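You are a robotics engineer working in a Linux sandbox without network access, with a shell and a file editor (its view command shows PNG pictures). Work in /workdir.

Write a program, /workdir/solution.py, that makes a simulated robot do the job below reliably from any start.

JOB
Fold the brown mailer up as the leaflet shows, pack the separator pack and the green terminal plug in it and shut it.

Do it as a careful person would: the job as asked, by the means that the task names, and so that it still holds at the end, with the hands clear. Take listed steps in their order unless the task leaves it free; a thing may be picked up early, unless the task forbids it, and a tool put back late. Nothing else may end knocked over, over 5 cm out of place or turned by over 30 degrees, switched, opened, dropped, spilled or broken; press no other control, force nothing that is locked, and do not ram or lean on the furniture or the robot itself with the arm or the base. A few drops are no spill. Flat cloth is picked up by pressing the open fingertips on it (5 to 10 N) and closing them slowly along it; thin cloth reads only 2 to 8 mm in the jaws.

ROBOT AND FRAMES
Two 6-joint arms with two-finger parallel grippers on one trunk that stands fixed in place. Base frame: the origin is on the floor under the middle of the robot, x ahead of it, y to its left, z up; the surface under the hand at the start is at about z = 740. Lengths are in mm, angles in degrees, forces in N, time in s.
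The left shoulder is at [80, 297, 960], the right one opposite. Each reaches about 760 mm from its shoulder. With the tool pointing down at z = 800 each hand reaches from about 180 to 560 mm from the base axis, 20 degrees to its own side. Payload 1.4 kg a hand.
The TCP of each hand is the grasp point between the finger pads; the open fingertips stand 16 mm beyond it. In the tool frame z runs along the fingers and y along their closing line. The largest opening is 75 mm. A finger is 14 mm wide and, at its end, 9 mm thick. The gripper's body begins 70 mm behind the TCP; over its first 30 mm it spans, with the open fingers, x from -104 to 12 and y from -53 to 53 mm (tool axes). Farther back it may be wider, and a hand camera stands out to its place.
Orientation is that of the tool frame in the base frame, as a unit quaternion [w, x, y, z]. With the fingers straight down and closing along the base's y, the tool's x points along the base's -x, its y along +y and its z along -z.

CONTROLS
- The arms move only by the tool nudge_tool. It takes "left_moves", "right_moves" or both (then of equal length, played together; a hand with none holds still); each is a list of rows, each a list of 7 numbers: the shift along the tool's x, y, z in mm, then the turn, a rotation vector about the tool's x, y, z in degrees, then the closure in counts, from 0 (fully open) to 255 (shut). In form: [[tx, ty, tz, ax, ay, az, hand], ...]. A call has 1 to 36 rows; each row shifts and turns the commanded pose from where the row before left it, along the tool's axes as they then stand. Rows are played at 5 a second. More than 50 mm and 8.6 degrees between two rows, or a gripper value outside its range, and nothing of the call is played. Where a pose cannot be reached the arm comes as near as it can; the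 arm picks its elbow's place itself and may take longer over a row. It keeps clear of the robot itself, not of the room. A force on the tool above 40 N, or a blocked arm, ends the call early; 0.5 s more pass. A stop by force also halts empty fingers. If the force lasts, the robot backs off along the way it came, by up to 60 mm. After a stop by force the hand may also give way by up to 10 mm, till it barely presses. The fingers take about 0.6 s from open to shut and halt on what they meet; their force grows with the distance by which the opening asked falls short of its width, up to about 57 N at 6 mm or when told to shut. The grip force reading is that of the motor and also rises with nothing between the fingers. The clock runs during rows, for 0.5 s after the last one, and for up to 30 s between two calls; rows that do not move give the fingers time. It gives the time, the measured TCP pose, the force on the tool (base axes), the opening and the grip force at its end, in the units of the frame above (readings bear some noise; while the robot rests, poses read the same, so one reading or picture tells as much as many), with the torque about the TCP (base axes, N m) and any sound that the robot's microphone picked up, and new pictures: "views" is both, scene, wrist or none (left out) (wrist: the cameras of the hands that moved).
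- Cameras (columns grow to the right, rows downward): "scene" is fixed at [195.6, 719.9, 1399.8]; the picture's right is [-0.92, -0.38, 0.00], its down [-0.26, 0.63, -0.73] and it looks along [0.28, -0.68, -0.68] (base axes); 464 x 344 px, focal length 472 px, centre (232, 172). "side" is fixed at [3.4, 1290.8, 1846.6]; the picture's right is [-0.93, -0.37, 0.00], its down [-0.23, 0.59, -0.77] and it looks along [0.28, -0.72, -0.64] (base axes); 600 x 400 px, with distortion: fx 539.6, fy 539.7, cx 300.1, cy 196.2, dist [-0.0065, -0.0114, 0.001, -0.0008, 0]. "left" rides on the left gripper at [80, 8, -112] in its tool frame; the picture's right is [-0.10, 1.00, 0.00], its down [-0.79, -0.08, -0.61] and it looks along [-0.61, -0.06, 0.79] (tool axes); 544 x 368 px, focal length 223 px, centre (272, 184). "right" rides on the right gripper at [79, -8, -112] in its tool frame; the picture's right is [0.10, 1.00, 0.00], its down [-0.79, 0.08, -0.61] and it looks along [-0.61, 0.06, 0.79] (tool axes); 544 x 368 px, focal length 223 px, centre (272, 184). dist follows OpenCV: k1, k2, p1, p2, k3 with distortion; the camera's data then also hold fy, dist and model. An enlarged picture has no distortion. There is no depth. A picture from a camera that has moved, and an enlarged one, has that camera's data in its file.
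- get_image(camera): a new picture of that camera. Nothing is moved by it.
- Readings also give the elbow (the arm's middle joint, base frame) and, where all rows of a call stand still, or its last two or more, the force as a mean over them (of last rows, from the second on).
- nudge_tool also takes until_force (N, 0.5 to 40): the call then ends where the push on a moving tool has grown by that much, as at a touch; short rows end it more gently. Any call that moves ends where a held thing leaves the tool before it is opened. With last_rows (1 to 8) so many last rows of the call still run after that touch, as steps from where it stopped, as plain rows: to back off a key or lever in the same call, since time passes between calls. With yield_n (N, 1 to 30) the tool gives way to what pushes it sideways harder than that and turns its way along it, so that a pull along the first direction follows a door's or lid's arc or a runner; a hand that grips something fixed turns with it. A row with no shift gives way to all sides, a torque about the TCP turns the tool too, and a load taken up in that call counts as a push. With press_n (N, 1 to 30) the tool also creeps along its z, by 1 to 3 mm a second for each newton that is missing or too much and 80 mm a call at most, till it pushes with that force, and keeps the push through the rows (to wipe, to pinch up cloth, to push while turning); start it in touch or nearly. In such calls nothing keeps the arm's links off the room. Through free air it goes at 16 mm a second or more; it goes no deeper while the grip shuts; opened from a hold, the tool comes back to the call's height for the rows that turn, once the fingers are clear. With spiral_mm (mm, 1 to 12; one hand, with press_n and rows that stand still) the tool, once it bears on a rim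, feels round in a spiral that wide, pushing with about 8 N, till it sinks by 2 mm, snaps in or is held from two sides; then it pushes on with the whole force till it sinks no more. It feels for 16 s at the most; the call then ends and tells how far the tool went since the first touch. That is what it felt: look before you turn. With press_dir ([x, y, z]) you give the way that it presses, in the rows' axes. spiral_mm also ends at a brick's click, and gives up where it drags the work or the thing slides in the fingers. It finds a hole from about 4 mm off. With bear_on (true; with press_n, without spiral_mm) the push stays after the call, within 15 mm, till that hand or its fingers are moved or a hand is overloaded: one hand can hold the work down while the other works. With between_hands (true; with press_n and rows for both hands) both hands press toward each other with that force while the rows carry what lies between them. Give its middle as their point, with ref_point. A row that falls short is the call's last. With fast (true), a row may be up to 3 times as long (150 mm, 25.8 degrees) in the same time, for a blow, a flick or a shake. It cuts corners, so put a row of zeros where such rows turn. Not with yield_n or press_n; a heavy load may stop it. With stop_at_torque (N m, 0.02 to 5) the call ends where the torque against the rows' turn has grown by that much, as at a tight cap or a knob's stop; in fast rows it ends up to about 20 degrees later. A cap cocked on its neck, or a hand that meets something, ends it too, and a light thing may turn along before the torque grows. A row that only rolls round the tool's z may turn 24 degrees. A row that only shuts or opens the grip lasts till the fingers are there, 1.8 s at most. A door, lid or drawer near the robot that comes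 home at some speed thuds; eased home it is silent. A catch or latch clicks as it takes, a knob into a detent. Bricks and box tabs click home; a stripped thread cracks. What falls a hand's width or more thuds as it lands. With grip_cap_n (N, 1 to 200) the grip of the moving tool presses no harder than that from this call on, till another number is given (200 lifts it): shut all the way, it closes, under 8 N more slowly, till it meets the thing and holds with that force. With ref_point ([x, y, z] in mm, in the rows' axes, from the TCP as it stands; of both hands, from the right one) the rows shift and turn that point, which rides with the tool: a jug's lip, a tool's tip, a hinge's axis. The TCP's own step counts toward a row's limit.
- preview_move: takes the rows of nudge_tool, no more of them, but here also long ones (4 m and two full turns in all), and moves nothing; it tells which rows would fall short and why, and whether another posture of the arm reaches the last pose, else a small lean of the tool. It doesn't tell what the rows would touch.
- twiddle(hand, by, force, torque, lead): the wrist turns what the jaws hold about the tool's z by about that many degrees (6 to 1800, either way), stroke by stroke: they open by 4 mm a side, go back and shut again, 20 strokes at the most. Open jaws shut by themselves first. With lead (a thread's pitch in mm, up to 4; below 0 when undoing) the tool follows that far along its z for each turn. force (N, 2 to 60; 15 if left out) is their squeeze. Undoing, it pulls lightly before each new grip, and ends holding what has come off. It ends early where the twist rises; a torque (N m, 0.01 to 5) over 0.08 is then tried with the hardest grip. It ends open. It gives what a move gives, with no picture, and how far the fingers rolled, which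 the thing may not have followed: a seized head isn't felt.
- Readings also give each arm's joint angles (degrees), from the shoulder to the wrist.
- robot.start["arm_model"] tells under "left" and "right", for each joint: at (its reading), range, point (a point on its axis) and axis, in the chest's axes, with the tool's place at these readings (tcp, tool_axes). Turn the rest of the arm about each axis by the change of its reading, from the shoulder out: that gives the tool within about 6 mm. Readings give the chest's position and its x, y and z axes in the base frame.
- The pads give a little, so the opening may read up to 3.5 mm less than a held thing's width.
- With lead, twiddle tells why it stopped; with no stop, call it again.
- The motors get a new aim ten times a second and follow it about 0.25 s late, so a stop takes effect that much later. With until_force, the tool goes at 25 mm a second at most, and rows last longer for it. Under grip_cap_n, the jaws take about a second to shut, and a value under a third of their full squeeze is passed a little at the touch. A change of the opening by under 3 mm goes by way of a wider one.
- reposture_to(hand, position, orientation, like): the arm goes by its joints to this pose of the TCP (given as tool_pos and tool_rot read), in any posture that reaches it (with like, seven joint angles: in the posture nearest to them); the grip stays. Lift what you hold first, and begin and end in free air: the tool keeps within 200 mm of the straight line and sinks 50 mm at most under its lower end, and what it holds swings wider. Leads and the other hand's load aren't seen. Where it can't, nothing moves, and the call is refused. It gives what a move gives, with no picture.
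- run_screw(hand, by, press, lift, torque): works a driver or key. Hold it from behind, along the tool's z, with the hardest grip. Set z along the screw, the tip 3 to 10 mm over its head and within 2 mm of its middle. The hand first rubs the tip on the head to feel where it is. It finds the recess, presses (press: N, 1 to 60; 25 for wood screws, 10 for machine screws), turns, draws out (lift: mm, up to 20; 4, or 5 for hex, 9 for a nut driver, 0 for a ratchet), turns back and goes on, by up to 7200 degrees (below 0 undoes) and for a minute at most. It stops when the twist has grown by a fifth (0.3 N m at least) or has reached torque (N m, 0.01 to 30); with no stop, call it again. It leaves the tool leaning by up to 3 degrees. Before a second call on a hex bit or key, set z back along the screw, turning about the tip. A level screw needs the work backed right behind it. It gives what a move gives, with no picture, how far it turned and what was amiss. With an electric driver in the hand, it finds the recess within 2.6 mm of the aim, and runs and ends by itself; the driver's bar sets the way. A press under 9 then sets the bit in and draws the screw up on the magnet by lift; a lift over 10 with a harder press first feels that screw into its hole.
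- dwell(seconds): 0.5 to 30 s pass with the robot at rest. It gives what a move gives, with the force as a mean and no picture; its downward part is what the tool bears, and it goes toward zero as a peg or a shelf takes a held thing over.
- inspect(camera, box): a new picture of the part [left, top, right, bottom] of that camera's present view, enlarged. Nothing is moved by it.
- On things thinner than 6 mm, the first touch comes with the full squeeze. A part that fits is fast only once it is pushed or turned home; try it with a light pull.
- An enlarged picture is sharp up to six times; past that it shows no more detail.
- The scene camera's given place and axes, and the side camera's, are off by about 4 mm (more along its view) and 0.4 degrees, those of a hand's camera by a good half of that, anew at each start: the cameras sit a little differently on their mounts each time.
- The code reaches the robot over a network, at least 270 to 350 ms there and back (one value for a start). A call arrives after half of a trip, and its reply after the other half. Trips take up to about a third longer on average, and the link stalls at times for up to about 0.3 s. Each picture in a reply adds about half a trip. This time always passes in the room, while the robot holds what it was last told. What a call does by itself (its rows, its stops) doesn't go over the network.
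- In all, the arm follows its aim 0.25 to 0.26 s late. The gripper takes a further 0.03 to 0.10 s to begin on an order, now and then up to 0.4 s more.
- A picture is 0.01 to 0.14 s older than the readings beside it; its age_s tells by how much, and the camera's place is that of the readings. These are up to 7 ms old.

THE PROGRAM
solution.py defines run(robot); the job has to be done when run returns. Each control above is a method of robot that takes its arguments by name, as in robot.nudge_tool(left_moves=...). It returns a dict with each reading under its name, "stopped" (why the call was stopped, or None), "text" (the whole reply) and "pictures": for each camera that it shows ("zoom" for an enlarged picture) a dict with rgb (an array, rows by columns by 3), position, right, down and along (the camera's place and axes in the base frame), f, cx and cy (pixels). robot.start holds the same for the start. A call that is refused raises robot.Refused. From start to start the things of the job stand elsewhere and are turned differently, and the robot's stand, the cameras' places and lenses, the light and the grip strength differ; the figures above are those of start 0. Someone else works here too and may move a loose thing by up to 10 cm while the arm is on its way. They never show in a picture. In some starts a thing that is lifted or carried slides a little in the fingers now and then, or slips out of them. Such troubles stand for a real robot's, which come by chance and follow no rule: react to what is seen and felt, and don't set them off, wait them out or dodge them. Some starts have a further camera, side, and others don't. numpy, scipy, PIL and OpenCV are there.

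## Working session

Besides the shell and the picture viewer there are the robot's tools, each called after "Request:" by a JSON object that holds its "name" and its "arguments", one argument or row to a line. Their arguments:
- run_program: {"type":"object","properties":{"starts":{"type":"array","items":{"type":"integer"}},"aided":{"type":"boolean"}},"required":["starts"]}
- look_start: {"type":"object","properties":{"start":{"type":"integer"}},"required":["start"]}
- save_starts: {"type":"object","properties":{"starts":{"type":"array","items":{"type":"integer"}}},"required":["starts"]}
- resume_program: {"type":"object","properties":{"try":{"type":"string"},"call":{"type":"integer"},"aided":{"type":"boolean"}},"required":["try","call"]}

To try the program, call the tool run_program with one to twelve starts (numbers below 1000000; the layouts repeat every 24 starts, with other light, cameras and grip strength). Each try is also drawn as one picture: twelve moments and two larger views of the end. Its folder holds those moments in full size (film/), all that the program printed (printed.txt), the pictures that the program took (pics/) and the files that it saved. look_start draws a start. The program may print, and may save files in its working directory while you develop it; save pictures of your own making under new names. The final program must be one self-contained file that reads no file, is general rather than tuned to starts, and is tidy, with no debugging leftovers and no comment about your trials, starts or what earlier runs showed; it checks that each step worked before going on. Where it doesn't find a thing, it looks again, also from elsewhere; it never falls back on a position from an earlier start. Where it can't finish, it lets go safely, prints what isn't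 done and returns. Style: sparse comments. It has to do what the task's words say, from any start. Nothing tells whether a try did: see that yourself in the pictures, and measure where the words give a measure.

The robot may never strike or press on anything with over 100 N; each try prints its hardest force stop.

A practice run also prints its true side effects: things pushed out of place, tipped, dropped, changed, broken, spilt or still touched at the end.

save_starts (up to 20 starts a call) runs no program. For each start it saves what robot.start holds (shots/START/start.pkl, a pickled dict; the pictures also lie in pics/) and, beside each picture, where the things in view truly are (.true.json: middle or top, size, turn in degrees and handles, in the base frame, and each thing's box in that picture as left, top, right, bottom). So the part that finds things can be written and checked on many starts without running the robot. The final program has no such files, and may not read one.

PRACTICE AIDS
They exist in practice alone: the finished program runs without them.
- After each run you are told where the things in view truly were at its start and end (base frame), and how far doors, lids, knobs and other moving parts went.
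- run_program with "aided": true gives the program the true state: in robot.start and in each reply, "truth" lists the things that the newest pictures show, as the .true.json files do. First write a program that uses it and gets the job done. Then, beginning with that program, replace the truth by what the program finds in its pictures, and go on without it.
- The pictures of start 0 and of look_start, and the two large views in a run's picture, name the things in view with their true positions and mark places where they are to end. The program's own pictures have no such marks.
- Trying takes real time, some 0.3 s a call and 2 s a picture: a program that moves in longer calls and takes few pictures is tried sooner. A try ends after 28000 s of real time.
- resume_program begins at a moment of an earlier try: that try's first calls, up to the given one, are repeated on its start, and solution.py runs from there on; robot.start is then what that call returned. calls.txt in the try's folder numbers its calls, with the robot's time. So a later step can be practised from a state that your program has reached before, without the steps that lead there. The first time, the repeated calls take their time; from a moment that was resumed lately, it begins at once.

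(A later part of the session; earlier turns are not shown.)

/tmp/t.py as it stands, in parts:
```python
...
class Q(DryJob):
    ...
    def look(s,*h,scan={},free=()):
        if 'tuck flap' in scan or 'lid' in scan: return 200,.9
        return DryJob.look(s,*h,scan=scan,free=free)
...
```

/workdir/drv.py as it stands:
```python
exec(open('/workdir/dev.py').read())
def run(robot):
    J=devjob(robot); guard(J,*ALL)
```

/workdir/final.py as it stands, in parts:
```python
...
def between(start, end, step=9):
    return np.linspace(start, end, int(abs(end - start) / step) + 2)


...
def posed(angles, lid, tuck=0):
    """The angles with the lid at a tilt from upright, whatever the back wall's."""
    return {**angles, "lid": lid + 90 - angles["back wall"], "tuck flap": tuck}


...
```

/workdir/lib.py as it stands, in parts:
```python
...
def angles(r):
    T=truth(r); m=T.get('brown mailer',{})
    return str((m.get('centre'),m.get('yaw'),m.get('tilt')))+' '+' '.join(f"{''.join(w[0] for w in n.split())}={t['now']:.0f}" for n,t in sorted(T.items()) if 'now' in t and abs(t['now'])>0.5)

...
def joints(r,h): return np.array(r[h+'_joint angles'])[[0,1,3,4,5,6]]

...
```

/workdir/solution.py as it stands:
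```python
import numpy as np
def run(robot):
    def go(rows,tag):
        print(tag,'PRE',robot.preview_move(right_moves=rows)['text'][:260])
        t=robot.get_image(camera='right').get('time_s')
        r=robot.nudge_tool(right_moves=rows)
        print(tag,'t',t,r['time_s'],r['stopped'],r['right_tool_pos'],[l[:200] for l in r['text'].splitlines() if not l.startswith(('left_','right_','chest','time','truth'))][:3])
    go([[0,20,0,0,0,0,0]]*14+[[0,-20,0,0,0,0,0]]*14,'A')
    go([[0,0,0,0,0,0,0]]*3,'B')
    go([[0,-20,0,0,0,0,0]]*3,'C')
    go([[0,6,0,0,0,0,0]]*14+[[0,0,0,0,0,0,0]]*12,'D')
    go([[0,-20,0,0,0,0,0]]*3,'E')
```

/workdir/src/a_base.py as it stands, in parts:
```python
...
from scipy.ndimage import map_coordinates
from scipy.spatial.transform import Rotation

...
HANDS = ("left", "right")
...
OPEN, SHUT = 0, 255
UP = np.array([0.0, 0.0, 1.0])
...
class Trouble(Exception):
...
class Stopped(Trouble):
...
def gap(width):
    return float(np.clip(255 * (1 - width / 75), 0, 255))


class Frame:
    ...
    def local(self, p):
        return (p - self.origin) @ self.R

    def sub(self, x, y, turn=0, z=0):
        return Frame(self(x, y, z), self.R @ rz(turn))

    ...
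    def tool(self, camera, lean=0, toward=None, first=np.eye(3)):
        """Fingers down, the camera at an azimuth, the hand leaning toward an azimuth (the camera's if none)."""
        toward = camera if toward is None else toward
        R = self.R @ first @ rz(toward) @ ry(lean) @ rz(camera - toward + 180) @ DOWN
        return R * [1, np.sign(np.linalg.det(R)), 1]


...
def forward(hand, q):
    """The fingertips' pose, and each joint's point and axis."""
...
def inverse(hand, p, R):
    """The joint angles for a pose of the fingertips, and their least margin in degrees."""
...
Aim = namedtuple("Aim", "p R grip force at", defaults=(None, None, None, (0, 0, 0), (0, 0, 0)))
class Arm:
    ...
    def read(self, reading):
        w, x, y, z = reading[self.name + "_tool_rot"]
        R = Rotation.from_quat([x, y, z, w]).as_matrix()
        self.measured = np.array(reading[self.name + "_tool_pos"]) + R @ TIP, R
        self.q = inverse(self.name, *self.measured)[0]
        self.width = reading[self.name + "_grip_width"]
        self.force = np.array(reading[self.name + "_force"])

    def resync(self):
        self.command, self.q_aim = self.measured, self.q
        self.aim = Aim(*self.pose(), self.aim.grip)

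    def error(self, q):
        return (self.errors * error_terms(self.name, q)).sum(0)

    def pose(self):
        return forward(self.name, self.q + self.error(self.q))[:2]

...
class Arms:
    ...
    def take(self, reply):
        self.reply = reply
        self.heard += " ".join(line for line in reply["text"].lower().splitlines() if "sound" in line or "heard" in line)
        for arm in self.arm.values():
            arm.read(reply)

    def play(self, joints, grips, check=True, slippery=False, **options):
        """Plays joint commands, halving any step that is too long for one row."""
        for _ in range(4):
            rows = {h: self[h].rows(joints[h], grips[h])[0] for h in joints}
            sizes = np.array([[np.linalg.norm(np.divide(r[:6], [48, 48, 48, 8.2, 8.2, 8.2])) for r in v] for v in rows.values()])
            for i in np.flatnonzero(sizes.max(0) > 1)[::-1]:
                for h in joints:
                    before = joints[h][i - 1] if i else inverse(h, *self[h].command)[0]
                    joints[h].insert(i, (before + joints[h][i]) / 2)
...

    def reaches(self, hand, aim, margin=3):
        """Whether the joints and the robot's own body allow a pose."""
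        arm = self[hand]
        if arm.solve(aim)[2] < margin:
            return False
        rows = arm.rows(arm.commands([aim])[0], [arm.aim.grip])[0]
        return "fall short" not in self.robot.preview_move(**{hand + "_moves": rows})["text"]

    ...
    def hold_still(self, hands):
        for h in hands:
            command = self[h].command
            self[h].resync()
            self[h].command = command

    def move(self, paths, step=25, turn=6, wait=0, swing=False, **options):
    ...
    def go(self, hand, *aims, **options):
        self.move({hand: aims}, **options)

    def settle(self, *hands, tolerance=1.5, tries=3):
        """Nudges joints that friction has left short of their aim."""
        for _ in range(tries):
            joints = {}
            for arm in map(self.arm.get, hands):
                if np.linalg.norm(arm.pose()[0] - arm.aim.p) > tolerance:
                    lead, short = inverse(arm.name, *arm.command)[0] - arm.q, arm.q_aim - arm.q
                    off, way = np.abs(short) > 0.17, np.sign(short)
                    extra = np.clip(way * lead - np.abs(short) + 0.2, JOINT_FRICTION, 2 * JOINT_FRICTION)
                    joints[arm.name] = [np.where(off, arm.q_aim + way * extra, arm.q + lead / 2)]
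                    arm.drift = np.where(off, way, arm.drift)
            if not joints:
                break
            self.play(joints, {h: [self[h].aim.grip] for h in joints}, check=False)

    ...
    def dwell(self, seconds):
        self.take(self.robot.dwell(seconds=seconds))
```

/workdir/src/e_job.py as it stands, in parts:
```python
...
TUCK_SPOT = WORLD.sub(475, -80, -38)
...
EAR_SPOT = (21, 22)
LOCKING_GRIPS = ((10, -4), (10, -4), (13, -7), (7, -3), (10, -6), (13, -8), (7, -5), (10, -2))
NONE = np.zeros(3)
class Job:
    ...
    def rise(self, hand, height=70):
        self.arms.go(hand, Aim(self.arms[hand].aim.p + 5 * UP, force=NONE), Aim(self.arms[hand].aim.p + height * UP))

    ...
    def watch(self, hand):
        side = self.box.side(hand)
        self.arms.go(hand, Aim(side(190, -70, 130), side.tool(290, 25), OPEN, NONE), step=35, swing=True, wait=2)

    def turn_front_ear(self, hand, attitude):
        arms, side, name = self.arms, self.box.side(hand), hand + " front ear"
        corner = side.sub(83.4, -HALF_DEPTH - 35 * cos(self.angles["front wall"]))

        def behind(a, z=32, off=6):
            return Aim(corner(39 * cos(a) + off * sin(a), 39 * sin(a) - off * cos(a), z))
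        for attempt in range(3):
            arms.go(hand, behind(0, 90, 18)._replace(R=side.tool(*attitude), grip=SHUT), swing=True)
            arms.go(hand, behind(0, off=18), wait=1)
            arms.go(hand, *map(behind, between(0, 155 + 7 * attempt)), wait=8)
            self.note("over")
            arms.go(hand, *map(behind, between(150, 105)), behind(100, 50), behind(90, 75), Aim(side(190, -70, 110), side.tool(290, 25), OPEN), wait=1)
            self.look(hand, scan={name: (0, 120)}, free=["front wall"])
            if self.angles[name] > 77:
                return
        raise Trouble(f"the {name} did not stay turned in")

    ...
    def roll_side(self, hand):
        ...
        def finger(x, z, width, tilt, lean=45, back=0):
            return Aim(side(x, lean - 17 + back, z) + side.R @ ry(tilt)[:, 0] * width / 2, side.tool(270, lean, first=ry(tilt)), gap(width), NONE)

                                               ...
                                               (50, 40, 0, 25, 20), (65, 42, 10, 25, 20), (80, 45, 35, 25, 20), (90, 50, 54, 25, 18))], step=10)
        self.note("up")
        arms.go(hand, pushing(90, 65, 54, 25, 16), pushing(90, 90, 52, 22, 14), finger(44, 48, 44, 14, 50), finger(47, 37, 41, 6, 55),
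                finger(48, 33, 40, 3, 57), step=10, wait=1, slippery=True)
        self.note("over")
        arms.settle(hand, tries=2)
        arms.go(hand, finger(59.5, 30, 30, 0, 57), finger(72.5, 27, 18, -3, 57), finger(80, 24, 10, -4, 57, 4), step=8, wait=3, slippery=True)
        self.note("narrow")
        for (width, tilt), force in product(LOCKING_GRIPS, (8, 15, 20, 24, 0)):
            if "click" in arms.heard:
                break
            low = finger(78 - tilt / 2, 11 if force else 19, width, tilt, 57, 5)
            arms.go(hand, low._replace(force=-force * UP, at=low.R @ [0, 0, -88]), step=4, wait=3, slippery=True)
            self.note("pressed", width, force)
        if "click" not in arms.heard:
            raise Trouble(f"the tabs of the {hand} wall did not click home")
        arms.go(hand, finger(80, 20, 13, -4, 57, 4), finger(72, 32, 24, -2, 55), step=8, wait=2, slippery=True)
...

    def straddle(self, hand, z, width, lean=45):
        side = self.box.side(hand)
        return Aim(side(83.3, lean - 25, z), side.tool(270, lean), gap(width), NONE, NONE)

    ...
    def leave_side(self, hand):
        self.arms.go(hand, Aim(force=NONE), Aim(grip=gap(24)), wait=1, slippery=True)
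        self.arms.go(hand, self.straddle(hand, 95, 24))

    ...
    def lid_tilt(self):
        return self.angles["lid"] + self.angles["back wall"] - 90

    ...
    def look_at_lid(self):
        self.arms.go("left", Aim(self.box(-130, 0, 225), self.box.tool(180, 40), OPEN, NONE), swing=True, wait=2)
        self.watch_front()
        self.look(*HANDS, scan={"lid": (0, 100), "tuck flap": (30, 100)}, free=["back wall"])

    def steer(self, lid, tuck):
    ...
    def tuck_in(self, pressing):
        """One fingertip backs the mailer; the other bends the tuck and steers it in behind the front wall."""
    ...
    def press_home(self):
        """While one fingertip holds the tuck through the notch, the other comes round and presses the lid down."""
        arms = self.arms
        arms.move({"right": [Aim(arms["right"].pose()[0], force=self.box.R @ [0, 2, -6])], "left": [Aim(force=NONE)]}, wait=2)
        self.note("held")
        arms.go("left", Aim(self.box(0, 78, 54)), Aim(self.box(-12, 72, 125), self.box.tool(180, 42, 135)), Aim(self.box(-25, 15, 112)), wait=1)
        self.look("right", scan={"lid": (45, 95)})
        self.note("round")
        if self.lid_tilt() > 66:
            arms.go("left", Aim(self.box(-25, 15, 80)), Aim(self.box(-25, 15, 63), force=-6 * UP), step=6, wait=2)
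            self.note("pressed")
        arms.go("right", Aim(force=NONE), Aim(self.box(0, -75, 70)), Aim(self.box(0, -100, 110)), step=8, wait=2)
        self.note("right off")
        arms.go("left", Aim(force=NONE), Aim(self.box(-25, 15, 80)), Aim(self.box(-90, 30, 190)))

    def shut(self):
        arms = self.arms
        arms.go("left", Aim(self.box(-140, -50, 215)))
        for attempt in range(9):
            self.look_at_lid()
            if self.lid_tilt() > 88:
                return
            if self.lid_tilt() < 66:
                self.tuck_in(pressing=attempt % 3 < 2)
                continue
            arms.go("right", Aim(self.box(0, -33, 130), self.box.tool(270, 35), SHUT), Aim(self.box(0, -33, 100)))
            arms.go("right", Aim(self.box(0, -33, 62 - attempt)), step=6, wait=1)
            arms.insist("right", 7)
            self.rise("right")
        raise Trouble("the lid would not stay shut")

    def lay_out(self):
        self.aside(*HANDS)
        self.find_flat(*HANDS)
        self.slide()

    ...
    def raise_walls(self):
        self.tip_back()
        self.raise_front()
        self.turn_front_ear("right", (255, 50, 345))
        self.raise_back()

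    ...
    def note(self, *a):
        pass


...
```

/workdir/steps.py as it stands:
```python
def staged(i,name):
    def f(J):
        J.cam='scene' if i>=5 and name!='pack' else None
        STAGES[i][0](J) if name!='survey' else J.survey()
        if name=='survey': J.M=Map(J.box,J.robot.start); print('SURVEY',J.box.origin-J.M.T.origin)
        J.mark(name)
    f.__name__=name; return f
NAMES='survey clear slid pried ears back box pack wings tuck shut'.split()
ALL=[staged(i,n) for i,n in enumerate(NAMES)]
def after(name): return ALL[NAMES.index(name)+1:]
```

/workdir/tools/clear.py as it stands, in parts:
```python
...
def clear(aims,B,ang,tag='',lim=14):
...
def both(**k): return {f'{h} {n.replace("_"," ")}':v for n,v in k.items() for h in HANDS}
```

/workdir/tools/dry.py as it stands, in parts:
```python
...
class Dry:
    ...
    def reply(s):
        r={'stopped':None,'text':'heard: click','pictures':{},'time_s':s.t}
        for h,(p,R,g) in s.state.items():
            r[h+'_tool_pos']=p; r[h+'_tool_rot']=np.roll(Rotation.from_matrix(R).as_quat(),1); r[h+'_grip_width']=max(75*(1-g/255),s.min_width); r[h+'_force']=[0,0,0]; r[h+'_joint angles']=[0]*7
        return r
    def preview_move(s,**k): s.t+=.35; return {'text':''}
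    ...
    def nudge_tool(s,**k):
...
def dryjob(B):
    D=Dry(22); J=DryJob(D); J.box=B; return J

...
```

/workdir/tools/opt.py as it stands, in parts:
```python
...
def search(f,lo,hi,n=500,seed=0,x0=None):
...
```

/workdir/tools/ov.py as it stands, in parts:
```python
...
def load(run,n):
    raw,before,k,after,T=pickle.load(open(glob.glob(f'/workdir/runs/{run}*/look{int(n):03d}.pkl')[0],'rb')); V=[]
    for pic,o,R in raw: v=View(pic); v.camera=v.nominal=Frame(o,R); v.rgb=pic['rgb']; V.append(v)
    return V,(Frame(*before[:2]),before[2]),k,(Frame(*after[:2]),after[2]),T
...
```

```bash
cd /workdir && cat > /tmp/t2.py <<'E'
import os; os.chdir('/workdir')
__name__='x'
exec(open('tools/ov.py').read())
import re
for f in sorted(glob.glob('runs/080_start*/log.txt')):
    run=f.split('/')[1]; L=open(f).read().split('right off')
    if len(L)<2: continue
    for n in re.findall(r'^L(\d+) lr',L[1],re.M)[:2]:
        V,b,k,a,T=load(run,n); o=[]
        tr=lambda A:f"{A['back wall']:.0f}/{A['lid']:.0f}={A['back wall']+A['lid']-90:.1f}"
        t={x:T[x]['now'] if x in T else np.nan for x in ('back wall','lid')}
        J=Job.__new__(Job); J.box,J.angles=a[0],dict(a[1]); J.views=lambda *h:V; o.append(tr(J.angles))
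        J.angles['tuck flap']=85
        r=J.look(scan={'lid':(65,105)},free=['back wall']); o.append(tr(J.angles)+f' {r[0]} {r[1]:.2f}')
        J.box,J.angles=a[0],{**a[1],'tuck flap':85,'lid':95,'back wall':85}
        r=J.look(free=['back wall','lid']); o.append(tr(J.angles)+f' {r[0]} {r[1]:.2f}')
        print(run[9:],n,'true',tr(t),'|',' | '.join(o))
E
python3 /tmp/t2.py
```

```text
24 46 true nan/98=nan | 85/98=92.5 | 85/98=92.7 483 0.93 | 85/98=92.7 485 0.93
25 46 true nan/98=nan | 85/98=92.3 | 85/98=92.4 477 0.93 | 85/98=92.4 476 0.91
26 45 true nan/99=nan | 84/98=92.5 | 83/94=87.0 468 0.84 | 85/98=92.6 460 0.88
31 45 true nan/97=nan | 84/94=87.9 | 84/94=87.9 474 0.84 | 86/97=92.4 484 0.95
31 46 true nan/97=nan | 86/96=92.2 | 86/97=92.4 479 0.94 | 86/97=92.4 484 0.94
33 45 true nan/98=nan | 83/95=87.7 | 85/98=92.4 484 0.95 | 85/98=92.3 484 0.95
33 46 true nan/98=nan | 85/98=92.2 | 85/98=92.4 487 0.95 | 85/98=92.4 487 0.95
38 44 true nan/99=nan | 85/98=92.4 | 85/98=92.5 474 0.94 | 85/98=92.5 473 0.94
40 43 true nan/99=nan | 84/99=92.3 | 84/99=92.4 477 0.92 | 84/99=92.4 473 0.91
43 45 true nan/99=nan | 83/100=92.7 | 82/101=93.1 475 0.88 | 83/99=92.7 448 0.89
45 43 true nan/97=nan | 92/89=91.4 | 92/89=91.5 344 0.84 | 86/96=92.3 465 0.92
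47 44 true nan/98=nan | 83/93=86.6 | 83/93=86.5 476 0.82 | 85/97=92.6 462 0.89
47 45 true nan/98=nan | 83/94=87.2 | 84/93=86.9 478 0.84 | 86/97=92.6 455 0.88
```

```bash
cd /workdir && cp -r src src_080 && python3 - <<'E'
import re
p='src/a_base.py'; s=open(p).read()
a=s.index('    def play(self'); b=s.index('    def reaches(self')
s=s[:a]+'''    def halve(self, joints, grips):
        """Halves any step that is too long for one row; gives the number of rows."""
        for _ in range(4):
            rows = np.array([self[h].rows(joints[h], grips[h])[0] for h in joints])
            sizes = np.linalg.norm(rows[..., :6] / [48, 48, 48, 8.2, 8.2, 8.2], axis=2).max(0)
            if sizes.max() <= 1:
                break
            for i, h in product(np.flatnonzero(sizes > 1)[::-1], joints):
                before = joints[h][i - 1] if i else self[h].commanded()
                joints[h].insert(i, (before + joints[h][i]) / 2)
                grips[h].insert(i, grips[h][i])
        return len(next(iter(joints.values())))

    def skirt(self, joints, grips, refusal):
        """Leaves out the rows that the robot's own body forbids, if they lie near allowed ones."""
        short = {int(n) - 1 for rows in re.findall(r"fall short: row (\\d+(?:, \\d+)*)", refusal) for n in rows.split(",")}
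        for h, path in joints.items():
            path = [self[h].commanded(), *path]
            kept = [k for k in range(len(path)) if k - 1 not in short]
            tips = np.array([forward(h, q)[0] for q in path])
            if not short or np.hypot(cdist(tips, tips[kept]), cdist(path, np.array(path)[kept])).min(1).max() > 22:
                raise Trouble(refusal)
            padding = len(path) - 1 - kept[-1]
            joints[h] = [path[k] for k in kept[1:] + kept[-1:] * padding]
            grips[h] = [grips[h][k - 1] for k in kept[1:]] + grips[h][-1:] * padding

    def play(self, joints, grips, checks=3, slippery=False, **options):
        """Plays joint commands; a slippery move goes on when what lay between the fingers leaves them."""
        count = self.halve(joints, grips)
        parts = {h: self[h].rows(joints[h][:36], grips[h][:36]) for h in joints}
        moves = {h + "_moves": part[0] for h, part in parts.items()}
        preview = self.robot.preview_move(**moves)["text"] if checks else ""
        if "fall short" in preview:
            self.skirt(joints, grips, preview if checks > 1 else preview.replace(":", ""))
            return self.play(joints, grips, checks - 1, slippery, **options)
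        self.take(self.robot.nudge_tool(**moves, **options))
        stopped = self.reply["stopped"] or ""
        for h, part in parts.items():
            self[h].command = part[1]
            self[h].aim = self[h].aim._replace(grip=part[0][-1][6])
            if f"{h} hand out of reach" in self.reply["text"]:
                self[h].command = self[h].measured
                self.adrift.add(h)
        done = 36
        if slippery and "left the tool" in stopped:
            done, checks = int(re.search(r"row (\\d+)", stopped)[1]) - 1, 0
            for h, arm in self.arm.items():
                joints.setdefault(h, [arm.commanded()] * count)
                grips.setdefault(h, [arm.aim.grip] * count)
                arm.command = arm.measured
            self.adrift = set(HANDS)
        elif stopped:
            for arm in self.arm.values():
                arm.resync()
            self.adrift = set(HANDS)
            raise Stopped(stopped)
        if done < count:
            self.hold_still(joints if checks else ())
            self.play(*({h: rows[done:] for h, rows in both.items()} for both in (joints, grips)), checks and 3, slippery, **options)

'''+s[b:]
s=s.replace('''    def error(self, q):''','''    def commanded(self):
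        return inverse(self.name, *self.command)[0]

    def error(self, q):''')
s=s.replace("inverse(arm.name, *arm.command)[0] - arm.q","arm.commanded() - arm.q").replace("check=False","checks=0")
s=s.replace("from scipy.spatial.transform","from scipy.spatial.distance import cdist\nfrom scipy.spatial.transform")
open(p,'w').write(s)
E
grep -n "check" src/*.py | grep -v '"""' | cut -c1-140; cat tools/dry.py | head -50
```

```text
src/a_base.py:285:    def play(self, joints, grips, checks=3, slippery=False, **options):
src/a_base.py:290:        preview = self.robot.preview_move(**moves)["text"] if checks else ""
src/a_base.py:292:            self.skirt(joints, grips, preview if checks > 1 else preview.replace(":", ""))
src/a_base.py:293:            return self.play(joints, grips, checks - 1, slippery, **options)
src/a_base.py:304:            done, checks = int(re.search(r"row (\d+)", stopped)[1]) - 1, 0
src/a_base.py:316:            self.hold_still(joints if checks else ())
src/a_base.py:317:            self.play(*({h: rows[done:] for h, rows in both.items()} for both in (joints, grips)), checks and 3, slippery,
src/a_base.py:367:            self.play(joints, {h: [self[h].aim.grip] for h in joints}, checks=0)
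src/a_base.py:379:            self.go(hand, Aim(force=force * min(1, most / np.linalg.norm(force))), wait=1, checks=0)
exec(open('/workdir/tools/clear.py').read())
class Dry:
    """kinematic stand-in: follows commands exactly; reports bar / hand-hand / table closeness"""
    class Refused(Exception): pass
    def __init__(s,start=22,verbose=True):
        s.start=pickle.load(open(f'/workdir/shots/{start}/start.pkl','rb')); s.state={}; s.t=0; s.verbose=verbose; s.hook=None; s.n=0; s.min_width=0; s.table=False
        for h in HANDS: a=Arm(h,s.start); s.state[h]=[a.measured[0]-a.measured[1]@TIP,a.measured[1],0]
    def reply(s):
        r={'stopped':None,'text':'heard: click','pictures':{},'time_s':s.t}
        for h,(p,R,g) in s.state.items():
            r[h+'_tool_pos']=p; r[h+'_tool_rot']=np.roll(Rotation.from_matrix(R).as_quat(),1); r[h+'_grip_width']=max(75*(1-g/255),s.min_width); r[h+'_force']=[0,0,0]; r[h+'_joint angles']=[0]*7
        return r
    def preview_move(s,**k): s.t+=.35; return {'text':''}
    def reposture_to(s,**k): return s.reply()
    def dwell(s,seconds): s.t+=seconds; return s.reply()
    def nudge_tool(s,**k):
        n=max(len(k.get(h+'_moves',[])) for h in HANDS); s.t+=n*.2+.85; bad={}; s.n+=1
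        for i in range(n):
            for h in HANDS:
                if h+'_moves' in k:
                    r=k[h+'_moves'][i]; p,R,_=s.state[h]; s.state[h]=[p+R@r[:3],R@rot(r[3:6]),r[6]]
            if i%3==0 or i==n-1:
                aims={h:Aim(p+R@TIP,R,g) for h,(p,R,g) in s.state.items()}; C={h:cloud(h,a) for h,a in aims.items()}
                for h,(X,L) in C.items():
                    low=X[:,2]<872
                    if low.any() and X[low,0].min()<180: bad[h[0]+'BAR']=min(bad.get(h[0]+'BAR',999),X[low,0].min())
                    nt=~np.char.startswith(L,'f0')
                    if X[nt,2].min()<748 and s.table: bad[h[0]+'table']=min(bad.get(h[0]+'table',999),X[nt,2].min()-740)
                    m=inverse(h,aims[h].p,aims[h].R)[1]
                    if m<8: bad[h[0]+'margin']=min(bad.get(h[0]+'margin',99),m)
                    if s.hook: s.hook(h,X,L,bad)
                if np.linalg.norm(aims['left'].p-aims['right'].p)<330:
                    g=HM.gap((C['left'][0][::3],C['left'][1][::3]),(C['right'][0][::3],C['right'][1][::3]))
                    if g[0]<30: key=f'gap {g[1]}-{g[2]}'; bad[key]=min(bad.get(key,99),g[0])
        if bad and s.verbose:
            import traceback; st=[f'{f.name}:{f.lineno}' for f in traceback.extract_stack()[:-1] if f.name not in('play','move','go','g','<module>')]
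            print('DRY',st[-2:],{k:round(v) for k,v in bad.items()})
        return s.reply()
exec(open('/workdir/steps.py').read())
class DryJob(Job):
    def look(s,*h,scan={},free=()):
        if 'tuck flap' in scan: return 200,.9
        for n,(lo,hi) in scan.items(): s.angles[n]=s.angles.get(n,-5)+10 if hi<50 else 52 if hi<70 else 42 if 'inner' in n else 80 if n=='front wall' else 92
        return 200,.9
    def find_flat(s,*h): return 200,.9
    def mark(s,n): print('MARK',n,round(s.robot.t))
def dryjob(B):
    D=Dry(22); J=DryJob(D); J.box=B; return J

def touches(J,lim=3,skip=()):
```

```bash
cd /workdir && python3 - <<'E'
p='src/a_base.py'; s=open(p).read()
def rep(a,b,n=1):
    global s
    assert s.count(a)>=1,a
    s=s.replace(a,b)
rep('''    def skirt(self, joints, grips, refusal):
        """Leaves out the rows that the robot's own body forbids, if they lie near allowed ones."""
        short = {int(n) - 1 for rows in re.findall(r"fall short: row (\\d+(?:, \\d+)*)", refusal) for n in rows.split(",")}
        for h, path in joints.items():
            path = [self[h].commanded(), *path]
            kept = [k for k in range(len(path)) if k - 1 not in short]
            tips = np.array([forward(h, q)[0] for q in path])
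            if not short or np.hypot(cdist(tips, tips[kept]), cdist(path, np.array(path)[kept])).min(1).max() > 22:
                raise Trouble(refusal)
            padding = len(path) - 1 - kept[-1]
            joints[h] = [path[k] for k in kept[1:] + kept[-1:] * padding]
            grips[h] = [grips[h][k - 1] for k in kept[1:]] + grips[h][-1:] * padding
''','''    def skirt(self, joints, grips, preview):
        """Leaves out the rows that would fall short; tells whether they all lie near allowed ones."""
        short = {int(n) for rows in re.findall(r"fall short: row (\\d+(?:, \\d+)*)", preview) for n in rows.split(",")}
        for h in joints:
            path = np.array([self[h].commanded(), *joints[h]])
            kept = [k for k in range(len(path)) if k not in short]
            poses = np.c_[path, [forward(h, q)[0] for q in path]]
            if cdist(poses, poses[kept]).min(1).max() > 22:
                return False
            padding = len(path) - 1 - kept[-1]
            joints[h] = [path[k] for k in kept[1:] + kept[-1:] * padding]
            grips[h] = [grips[h][k - 1] for k in kept[1:]] + grips[h][-1:] * padding
        return True
''')
rep('''            self.skirt(joints, grips, preview if checks > 1 else preview.replace(":", ""))
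            return self.play(joints, grips, checks - 1, slippery, **options)
''','''            if checks > 1 and self.skirt(joints, grips, preview):
                return self.play(joints, grips, checks - 1, slippery, **options)
            self.hold_still(joints)
            raise Trouble(preview)
''')
rep('''            self.hold_still(joints if checks else ())
            self.play(*({h: rows[done:] for h, rows in both.items()} for both in (joints, grips)), checks and 3, slippery, **options)
''','''            self.play({h: joints[h][done:] for h in joints}, {h: grips[h][done:] for h in joints}, checks and 3, slippery)
''')
open(p,'w').write(s)

p='src/e_job.py'; s=open(p).read()
rep("LOCKING_GRIPS = ((10, -4), (10, -4), (13, -7), (7, -3), (10, -6), (13, -8), (7, -5), (10, -2))",
    "LOCKING_GRIPS = ((10, -4, 16), (7, -3, 20), (10, -4, 23), (13, -7, 23), (7, -5, 23), (10, -6, 23), (7, -1, 23), (13, -8, 23))")
a=s.index("        for (width, tilt), force in product(LOCKING_GRIPS"); b=s.index("    def straddle(")
s=s[:a]+'''        for width, tilt, force in LOCKING_GRIPS:
            high, low = (finger(78 - tilt / 2, z, width, tilt, 57, 5) for z in (19, 11))
            stroke = [low._replace(force=-8 * UP)] * 5 + [low._replace(force=-force * UP)] * 7 + [high]
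            arms.go(hand, *[aim._replace(at=low.R @ [0, 0, -88]) for aim in stroke], step=4, wait=2, slippery=True)
            self.note("pressed", width, force)
            if "click" in arms.heard:
                break
        arms.go(hand, finger(80, 20, 13, -4, 57, 4), finger(72, 32, 24, -2, 55), step=8, wait=2, slippery=True)
        self.angles.update({f"{hand} {name}": 90 for name in ("outer wall", "wall top", "inner wall", "front ear", "back ear")})
        if "click" not in arms.heard and not self.stays_up(hand):
            raise Trouble(f"the tabs of the {hand} wall did not go home")

    def stays_up(self, hand):
        """Whether a rolled side stands when it is let go."""
        name = hand + " outer wall"
        self.leave_side(hand)
        self.watch(hand)
        self.look(hand, scan={name: (30, 95)})
        self.arms.go(hand, self.straddle(hand, 95, 24), swing=True)
        standing, self.angles[name] = self.angles[name] > 84, 90
        return standing

'''+s[b:]
rep('self.turn_front_ear("right", (255, 50, 345))','self.turn_front_ear("right", (255, 56, 347))')
rep('''            arms.go(hand, *map(behind, between(0, 155 + 7 * attempt)), wait=8)
''','''            arms.go(hand, *map(behind, between(0, 155 + 7 * attempt)), wait=8 + 60 * attempt)
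''')
rep('''        self.look(*HANDS, scan={"lid": (0, 100), "tuck flap": (30, 100)}, free=["back wall"])
''','''        _, share = self.look(*HANDS, scan={"lid": (0, 100), "tuck flap": (30, 100)}, free=["back wall"])
        if self.lid_tilt() > 80:
            # The edges of a lid that is nearly shut are easily mixed up with the walls'.
            seen, self.angles = (self.box, self.angles), posed({**self.angles, "back wall": 86}, 90, 85)
            if self.look(*HANDS, free=["back wall", "lid"])[1] < share:
                self.box, self.angles = seen
''')
rep('''Aim(self.box(-25, 15, 63), force=-6 * UP), step=6, wait=2)''','''Aim(self.box(-25, 15, 69), force=-3 * UP), step=6, wait=2)''')
a=s.index("    def shut(self):"); b=s.index("    def lay_out(")
s=s[:a]+'''    def press_flush(self, inset):
        """Presses the lid with one fingertip till the other lands on the side wall's top."""
        arms, x = self.arms, 74 - inset
        arms.go("right", Aim(self.box(x, -25, 135), self.box.tool(270, 30), gap(10)), Aim(self.box(x, -25, 95)), wait=1)
        arms.settle("right", tries=2)
        arms.go("right", Aim(self.box(x, -25, 62), force=-6 * UP), step=5, wait=3)
        self.note("flush", self.box.local(arms["right"].pose()[0]))
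        self.rise("right", 45)

    def square_up(self):
        """Presses the front and back walls in against their springing."""
        arms, box = self.arms, self.box
        arms.move({"left": [Aim(box(-70, 100, 150), box.tool(180, 42, 150), SHUT), Aim(box(4, 82, 48))],
                   "right": [Aim(box(40, -95, 110), box.tool(270, 42), SHUT), Aim(box(4, -80, 36))]}, wait=1)
        arms.move({"left": [Aim(box(4, 62, 48))], "right": [Aim(box(4, -61, 36))]}, step=6, wait=1)
        arms.move({"left": [Aim(box(4, 56, 48), force=box.R @ [0, -5, 0])], "right": [Aim(box(4, -57, 36), force=box.R @ [0, 5, 0])]}, step=3, wait=2)
        self.note("squeezed")
        arms.dwell(20)
        arms.move({"left": [Aim(box(4, 62, 48), force=NONE), Aim(box(-10, 85, 60))], "right": [Aim(box(4, -62, 36), force=NONE), Aim(box(4, -85, 48))]}, step=6, wait=1)
        self.note("squared")
        arms.move({"left": [Aim(box(-90, 90, 170))], "right": [Aim(box(30, -120, 130))]})

    def shut(self):
        presses, flush = 0, False
        self.arms.go("left", Aim(self.box(-140, -50, 215)))
        for attempt in range(12):
            self.look_at_lid()
            if flush and self.lid_tilt() > 88:
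                return
            flush = self.lid_tilt() > 66
            if flush:
                self.press_flush(2 * presses)
                self.square_up()
                presses += 1
            else:
                self.tuck_in(pressing=attempt % 3 < 2)
        raise Trouble("the lid would not stay shut")

'''+s[b:]
open(p,'w').write(s)
E
cat > /tmp/t3.py <<'E'
import os; os.chdir('/workdir')
exec(open('tools/dry.py').read())
J=dryjob(TUCK_SPOT.sub(18,3)); J.angles={**both(outer_wall=90,wall_top=90,inner_wall=90,front_ear=90,back_ear=90,lid_wing=95),'front wall':87,'back wall':85,'lid':88,'tuck flap':88}
J.robot.table=True
J.arms.go('left',Aim(J.box(-140,-50,215),J.box.tool(180,40)),swing=True); J.robot.verbose=True
J.look_at_lid(); print('flush'); J.press_flush(0); print('sq'); J.square_up(); print('look'); J.look_at_lid()
# skirt test
A=J.arms; calls=[]
class P:
    def __getattr__(s,k): return getattr(J.robot,k)
    def preview_move(s,**k):
        calls.append(len(k['right_moves'])); return {'text':'right hand would fall short: row 8, 9, 10, 11, 12 (row 8: the arm would meet the other arm; short by 7.0 mm' if len(calls)==1 else 'ok'}
A.robot=P(); p=A['right'].aim.p; A.go('right',Aim(p+54*UP),step=6,wait=3); print(calls,A['right'].pose()[0]-p)
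calls.clear(); A.go('right',Aim(p),step=1.2,wait=3); print(calls,A['right'].pose()[0]-p)
calls.clear()
try: A.go('right',Aim(p+120*UP),step=10)
except Trouble as e: print('trouble',e)
E
python3 /tmp/t3.py; python3 tools/quick.py | tail -3
```

```text
flush
sq
look
[12, 12] [ 1.  -0.4 52.5]
[36, 36, 7] [-0.6 -0.  -8. ]
trouble the right hand cannot reach [ 448. -290. 1015.]
r (215+0j) (206-12j) -7
16 1.1278111934661865
ok
```

```bash
cd /workdir && cp drv.py solution.py
```

```text
(no output)
```

Request:
{"name": "run_program", "arguments": {
  "starts": [27,28,29,30,32,34,36,39,41,42,44,46],
  "aided": true
}}

```text
start 27: the program ran to its end; ended at 1211 s after 822 calls; force stops 0; side effects: none; picture: runs/082_start27/film.png
truly, at the start (base frame, mm): brown mailer middle [353.0, -88.0, 741.0], turned -74.0 degrees; separator pack middle [385.0, 239.0, 749.0], turned -57.0 degrees; brown mailer inside top [357.0, -86.0, 742.0], turned -74.0 degrees; green terminal plug middle [540.0, -348.0, 749.0], turned -56.0 degrees; brown mailer left inner wall middle [303.0, 86.0, 741.0], turned to 0.0 degrees (shut 90.0, open 0.0); brown mailer left wall top middle [312.0, 55.0, 741.0], turned to 0.0 degrees (shut 90.0, open 0.0); brown mailer left outer wall middle [321.0, 24.0, 741.0], turned to -0.0 degrees (shut 90.0, open 0.0); brown mailer left back ear middle [402.0, 38.0, 741.0], turned to 0.0 degrees (shut 90.0, open 0.0); brown mailer left front ear middle [245.0, -7.0, 741.0], turned to -0.0 degrees (shut 90.0, open 0.0); brown mailer left lid wing middle [486.0, 55.0, 741.0], turned to 0.0 degrees (shut 90.0, open 0.0); brown mailer back wall middle [433.0, -64.0, 741.0], turned to -0.0 degrees (shut 90.0, open 0.0); brown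 mailer front wall middle [273.0, -110.0, 741.0], turned to 0.0 degrees (shut 90.0, open 0.0); brown mailer lid middle [512.0, -42.0, 741.0], turned to -0.0 degrees (shut 90.0, open 0.0); brown mailer tuck flap middle [588.0, -20.0, 741.0], turned to -0.0 degrees (shut 90.0, open 0.0); brown mailer right back ear middle [461.0, -168.0, 741.0], turned to 0.0 degrees (shut 90.0, open 0.0); brown mailer right outer wall middle [385.0, -199.0, 741.0], turned to -0.0 degrees (shut 90.0, open 0.0)
truly, at the end (base frame, mm): brown mailer middle [494.0, -94.0, 741.0], turned -38.0 degrees; separator pack middle [473.0, -81.0, 751.0], turned 51.0 degrees; brown mailer inside top [496.0, -91.0, 742.0], turned -38.0 degrees; brown mailer left wall top middle [428.0, -42.0, 801.0], turned to 87.9 degrees (shut 90.0, open 0.0); brown mailer left lid wing middle [436.0, -46.0, 779.0], turned to 94.4 degrees (shut 90.0, open 0.0); brown mailer left outer wall middle [426.0, -41.0, 771.0], turned to 89.6 degrees (shut 90.0, open 0.0); brown mailer left inner wall middle [431.0, -44.0, 772.0], turned to 91.4 degrees (shut 90.0, open 0.0); brown mailer left back ear middle [448.0, -18.0, 770.0], turned to 89.5 degrees (shut 90.0, open 0.0); brown mailer left front ear middle [410.0, -65.0, 769.0], turned to 89.5 degrees (shut 90.0, open 0.0); brown mailer tuck flap middle [462.0, -134.0, 774.0], turned to 87.8 degrees (shut 90.0, open 0.0); brown mailer front wall middle [461.0, -136.0, 771.0], turned to 91.3 degrees (shut 90.0, open 0.0); brown mailer lid middle [496.0, -92.0, 801.0], turned to 91.7 degrees (shut 90.0, open 0.0); brown mailer right wall top middle [559.0, -146.0, 801.0], turned to 84.6 degrees (shut 90.0, open 0.0); brown mailer right lid wing middle [553.0, -139.0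, 779.0], turned to 98.5 degrees (shut 90.0, open 0.0); brown mailer right inner wall middle [557.0, -145.0, 772.0], turned to 94.7 degrees (shut 90.0, open 0.0); brown mailer right outer wall middle [561.0, -148.0, 771.0], turned to 89.6 degrees (shut 90.0, open 0.0)
truly, parts that move: brown mailer left inner wall turns from 90 (shut) to 0 (open) degrees: 0 at the start, -0.4 to 129.4 on the way, 91.4 at the end; brown mailer left wall top turns from 90 (shut) to 0 (open) degrees: 0 at the start, 0 to 89.8 on the way, 87.9 at the end; brown mailer left outer wall turns from 90 (shut) to 0 (open) degrees: -0 at the start, -0.6 to 90.4 on the way, 89.6 at the end; brown mailer left back ear turns from 90 (shut) to 0 (open) degrees: 0 at the start, 0 to 172 on the way, 89.5 at the end; brown mailer left front ear turns from 90 (shut) to 0 (open) degrees: -0 at the start, -10.3 to 165.2 on the way, 89.5 at the end; brown mailer left lid wing turns from 90 (shut) to 0 (open) degrees: 0 at the start, -0.2 to 158.6 on the way, 94.4 at the end; brown mailer back wall turns from 90 (shut) to 0 (open) degrees: -0 at the start, -0.9 to 90.5 on the way, 88.4 at the end; brown mailer front wall turns from 90 (shut) to 0 (open) degrees: 0 at the start, 0 to 146 on the way, 91.3 at the end
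END

start 28: the program ran to its end; ended at 1212 s after 822 calls; force stops 0; side effects: none; picture: runs/082_start28/film.png
truly, at the start (base frame, mm): brown mailer middle [442.0, -9.0, 741.0], turned -110.0 degrees; separator pack middle [488.0, 365.0, 749.0], turned -32.0 degrees; brown mailer inside top [446.0, -11.0, 742.0], turned -110.0 degrees; green terminal plug middle [474.0, -227.0, 749.0], turned 5.0 degrees; brown mailer right inner wall middle [379.0, -178.0, 741.0], turned to 0.0 degrees (shut 90.0, open 0.0); brown mailer right wall top middle [390.0, -148.0, 741.0], turned to 0.0 degrees (shut 90.0, open 0.0); brown mailer right outer wall middle [401.0, -118.0, 741.0], turned to -0.0 degrees (shut 90.0, open 0.0); brown mailer right back ear middle [481.0, -138.0, 741.0], turned to 0.0 degrees (shut 90.0, open 0.0)
truly, at the end (base frame, mm): brown mailer middle [491.0, -92.0, 741.0], turned -37.0 degrees; separator pack middle [475.0, -76.0, 751.0], turned 52.0 degrees; brown mailer inside top [493.0, -88.0, 742.0], turned -37.0 degrees; green terminal plug middle [514.0, -109.0, 751.0], turned 54.0 degrees; brown mailer left wall top middle [424.0, -42.0, 801.0], turned to 85.5 degrees (shut 90.0, open 0.0); brown mailer left lid wing middle [432.0, -44.0, 778.0], turned to 95.3 degrees (shut 90.0, open 0.0); brown mailer left outer wall middle [422.0, -40.0, 771.0], turned to 89.6 degrees (shut 90.0, open 0.0); brown mailer left inner wall middle [426.0, -43.0, 772.0], turned to 93.8 degrees (shut 90.0, open 0.0); brown mailer left back ear middle [443.0, -16.0, 771.0], turned to 89.6 degrees (shut 90.0, open 0.0); brown mailer left front ear middle [406.0, -65.0, 769.0], turned to 89.5 degrees (shut 90.0, open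 0.0); brown mailer front wall middle [459.0, -134.0, 771.0], turned to 91.3 degrees (shut 90.0, open 0.0); brown mailer tuck flap middle [461.0, -131.0, 774.0], turned to 85.8 degrees (shut 90.0, open 0.0); brown mailer right front ear middle [541.0, -165.0, 769.0], turned to 89.5 degrees (shut 90.0, open 0.0); brown mailer lid middle [494.0, -88.0, 801.0], turned to 93.5 degrees (shut 90.0, open 0.0); brown mailer right wall top middle [558.0, -142.0, 801.0], turned to 86.0 degrees (shut 90.0, open 0.0); brown mailer right lid wing middle [553.0, -134.0, 778.0], turned to 96.3 degrees (shut 90.0, open 0.0)
truly, parts that move: brown mailer right inner wall turns from 90 (shut) to 0 (open) degrees: 0 at the start, 0 to 129.1 on the way, 93.3 at the end; brown mailer right wall top turns from 90 (shut) to 0 (open) degrees: 0 at the start, 0 to 88.8 on the way, 86 at the end; brown mailer right outer wall turns from 90 (shut) to 0 (open) degrees: -0 at the start, -0.3 to 90.4 on the way, 89.6 at the end; brown mailer right back ear turns from 90 (shut) to 0 (open) degrees: 0 at the start, 0 to 172 on the way, 89.6 at the end; brown mailer left front ear turns from 90 (shut) to 0 (open) degrees: -0 at the start, -10.7 to 166.6 on the way, 89.5 at the end; brown mailer right front ear turns from 90 (shut) to 0 (open) degrees: -0 at the start, -10.7 to 164.6 on the way, 89.5 at the end; brown mailer left wall top turns from 90 (shut) to 0 (open) degrees: 0 at the start, 0 to 87.3 on the way, 85.5 at the end; brown mailer left inner wall turns from 90 (shut) to 0 (open) degrees: 0 at the start, -0.5 to 131.3 on the way, 93.8 at the end
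END

start 29: the program ran to its end; ended at 1319 s after 963 calls; force stops 0; side effects: none; picture: runs/082_start29/film.png
truly, at the start (base frame, mm): brown mailer middle [318.0, -19.0, 741.0], turned 23.0 degrees; separator pack middle [451.0, 201.0, 749.0], turned 121.0 degrees; brown mailer inside top [316.0, -15.0, 742.0], turned 23.0 degrees; green terminal plug middle [334.0, -290.0, 749.0], turned 95.0 degrees; brown mailer lid middle [252.0, 133.0, 741.0], turned to -0.0 degrees (shut 90.0, open 0.0); brown mailer back wall middle [284.0, 58.0, 741.0], turned to -0.0 degrees (shut 90.0, open 0.0); brown mailer right lid wing middle [343.0, 174.0, 741.0], turned to 0.0 degrees (shut 90.0, open 0.0); brown mailer left front ear middle [252.0, -136.0, 741.0], turned to -0.0 degrees (shut 90.0, open 0.0); brown mailer right back ear middle [383.0, 99.0, 741.0], turned to 0.0 degrees (shut 90.0, open 0.0); brown mailer front wall middle [351.0, -95.0, 741.0], turned to 0.0 degrees (shut 90.0, open 0.0); brown mailer tuck flap middle [220.0, 206.0, 741.0], turned to -0.0 degrees (shut 90.0, open 0.0); brown mailer left outer wall middle [211.0, -65.0, 741.0], turned to -0.0 degrees (shut 90.0, open 0.0); brown mailer right outer wall middle [424.0, 27.0, 741.0], turned to -0.0 degrees (shut 90.0, open 0.0); brown mailer left wall top middle [182.0, -78.0, 741.0], turned to -0.0 degrees (shut 90.0, open 0.0); brown mailer left lid wing middle [159.0, 95.0, 741.0], turned to 0.0 degrees (shut 90.0, open 0.0); brown mailer left back ear middle [187.0, 14.0, 741.0], turned to 0.0 degrees (shut 90.0, open 0.0)
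truly, at the end (base frame, mm): brown mailer middle [462.0, -101.0, 741.0], turned -39.0 degrees; separator pack middle [440.0, -86.0, 751.0], turned -132.0 degrees; brown mailer inside top [464.0, -98.0, 742.0], turned -39.0 degrees; green terminal plug middle [481.0, -120.0, 751.0], turned -127.0 degrees; brown mailer left wall top middle [396.0, -49.0, 801.0], turned to 87.3 degrees (shut 90.0, open 0.0); brown mailer left lid wing middle [403.0, -52.0, 777.0], turned to 92.9 degrees (shut 90.0, open 0.0); brown mailer left outer wall middle [394.0, -48.0, 771.0], turned to 89.6 degrees (shut 90.0, open 0.0); brown mailer left inner wall middle [398.0, -51.0, 772.0], turned to 92.0 degrees (shut 90.0, open 0.0); brown mailer left back ear middle [415.0, -25.0, 770.0], turned to 89.5 degrees (shut 90.0, open 0.0); brown mailer front wall middle [428.0, -143.0, 771.0], turned to 91.3 degrees (shut 90.0, open 0.0); brown mailer left front ear middle [378.0, -72.0, 769.0], turned to 89.5 degrees (shut 90.0, open 0.0); brown mailer tuck flap middle [430.0, -141.0, 770.0], turned to 86.6 degrees (shut 90.0, open 0.0); brown mailer right front ear middle [508.0, -177.0, 769.0], turned to 89.5 degrees (shut 90.0, open 0.0); brown mailer right wall top middle [527.0, -154.0, 801.0], turned to 88.2 degrees (shut 90.0, open 0.0); brown mailer lid middle [463.0, -100.0, 799.0], turned to 92.8 degrees (shut 90.0, open 0.0); brown mailer right lid wing middle [521.0, -147.0, 777.0], turned to 97.2 degrees (shut 90.0, open 0.0)
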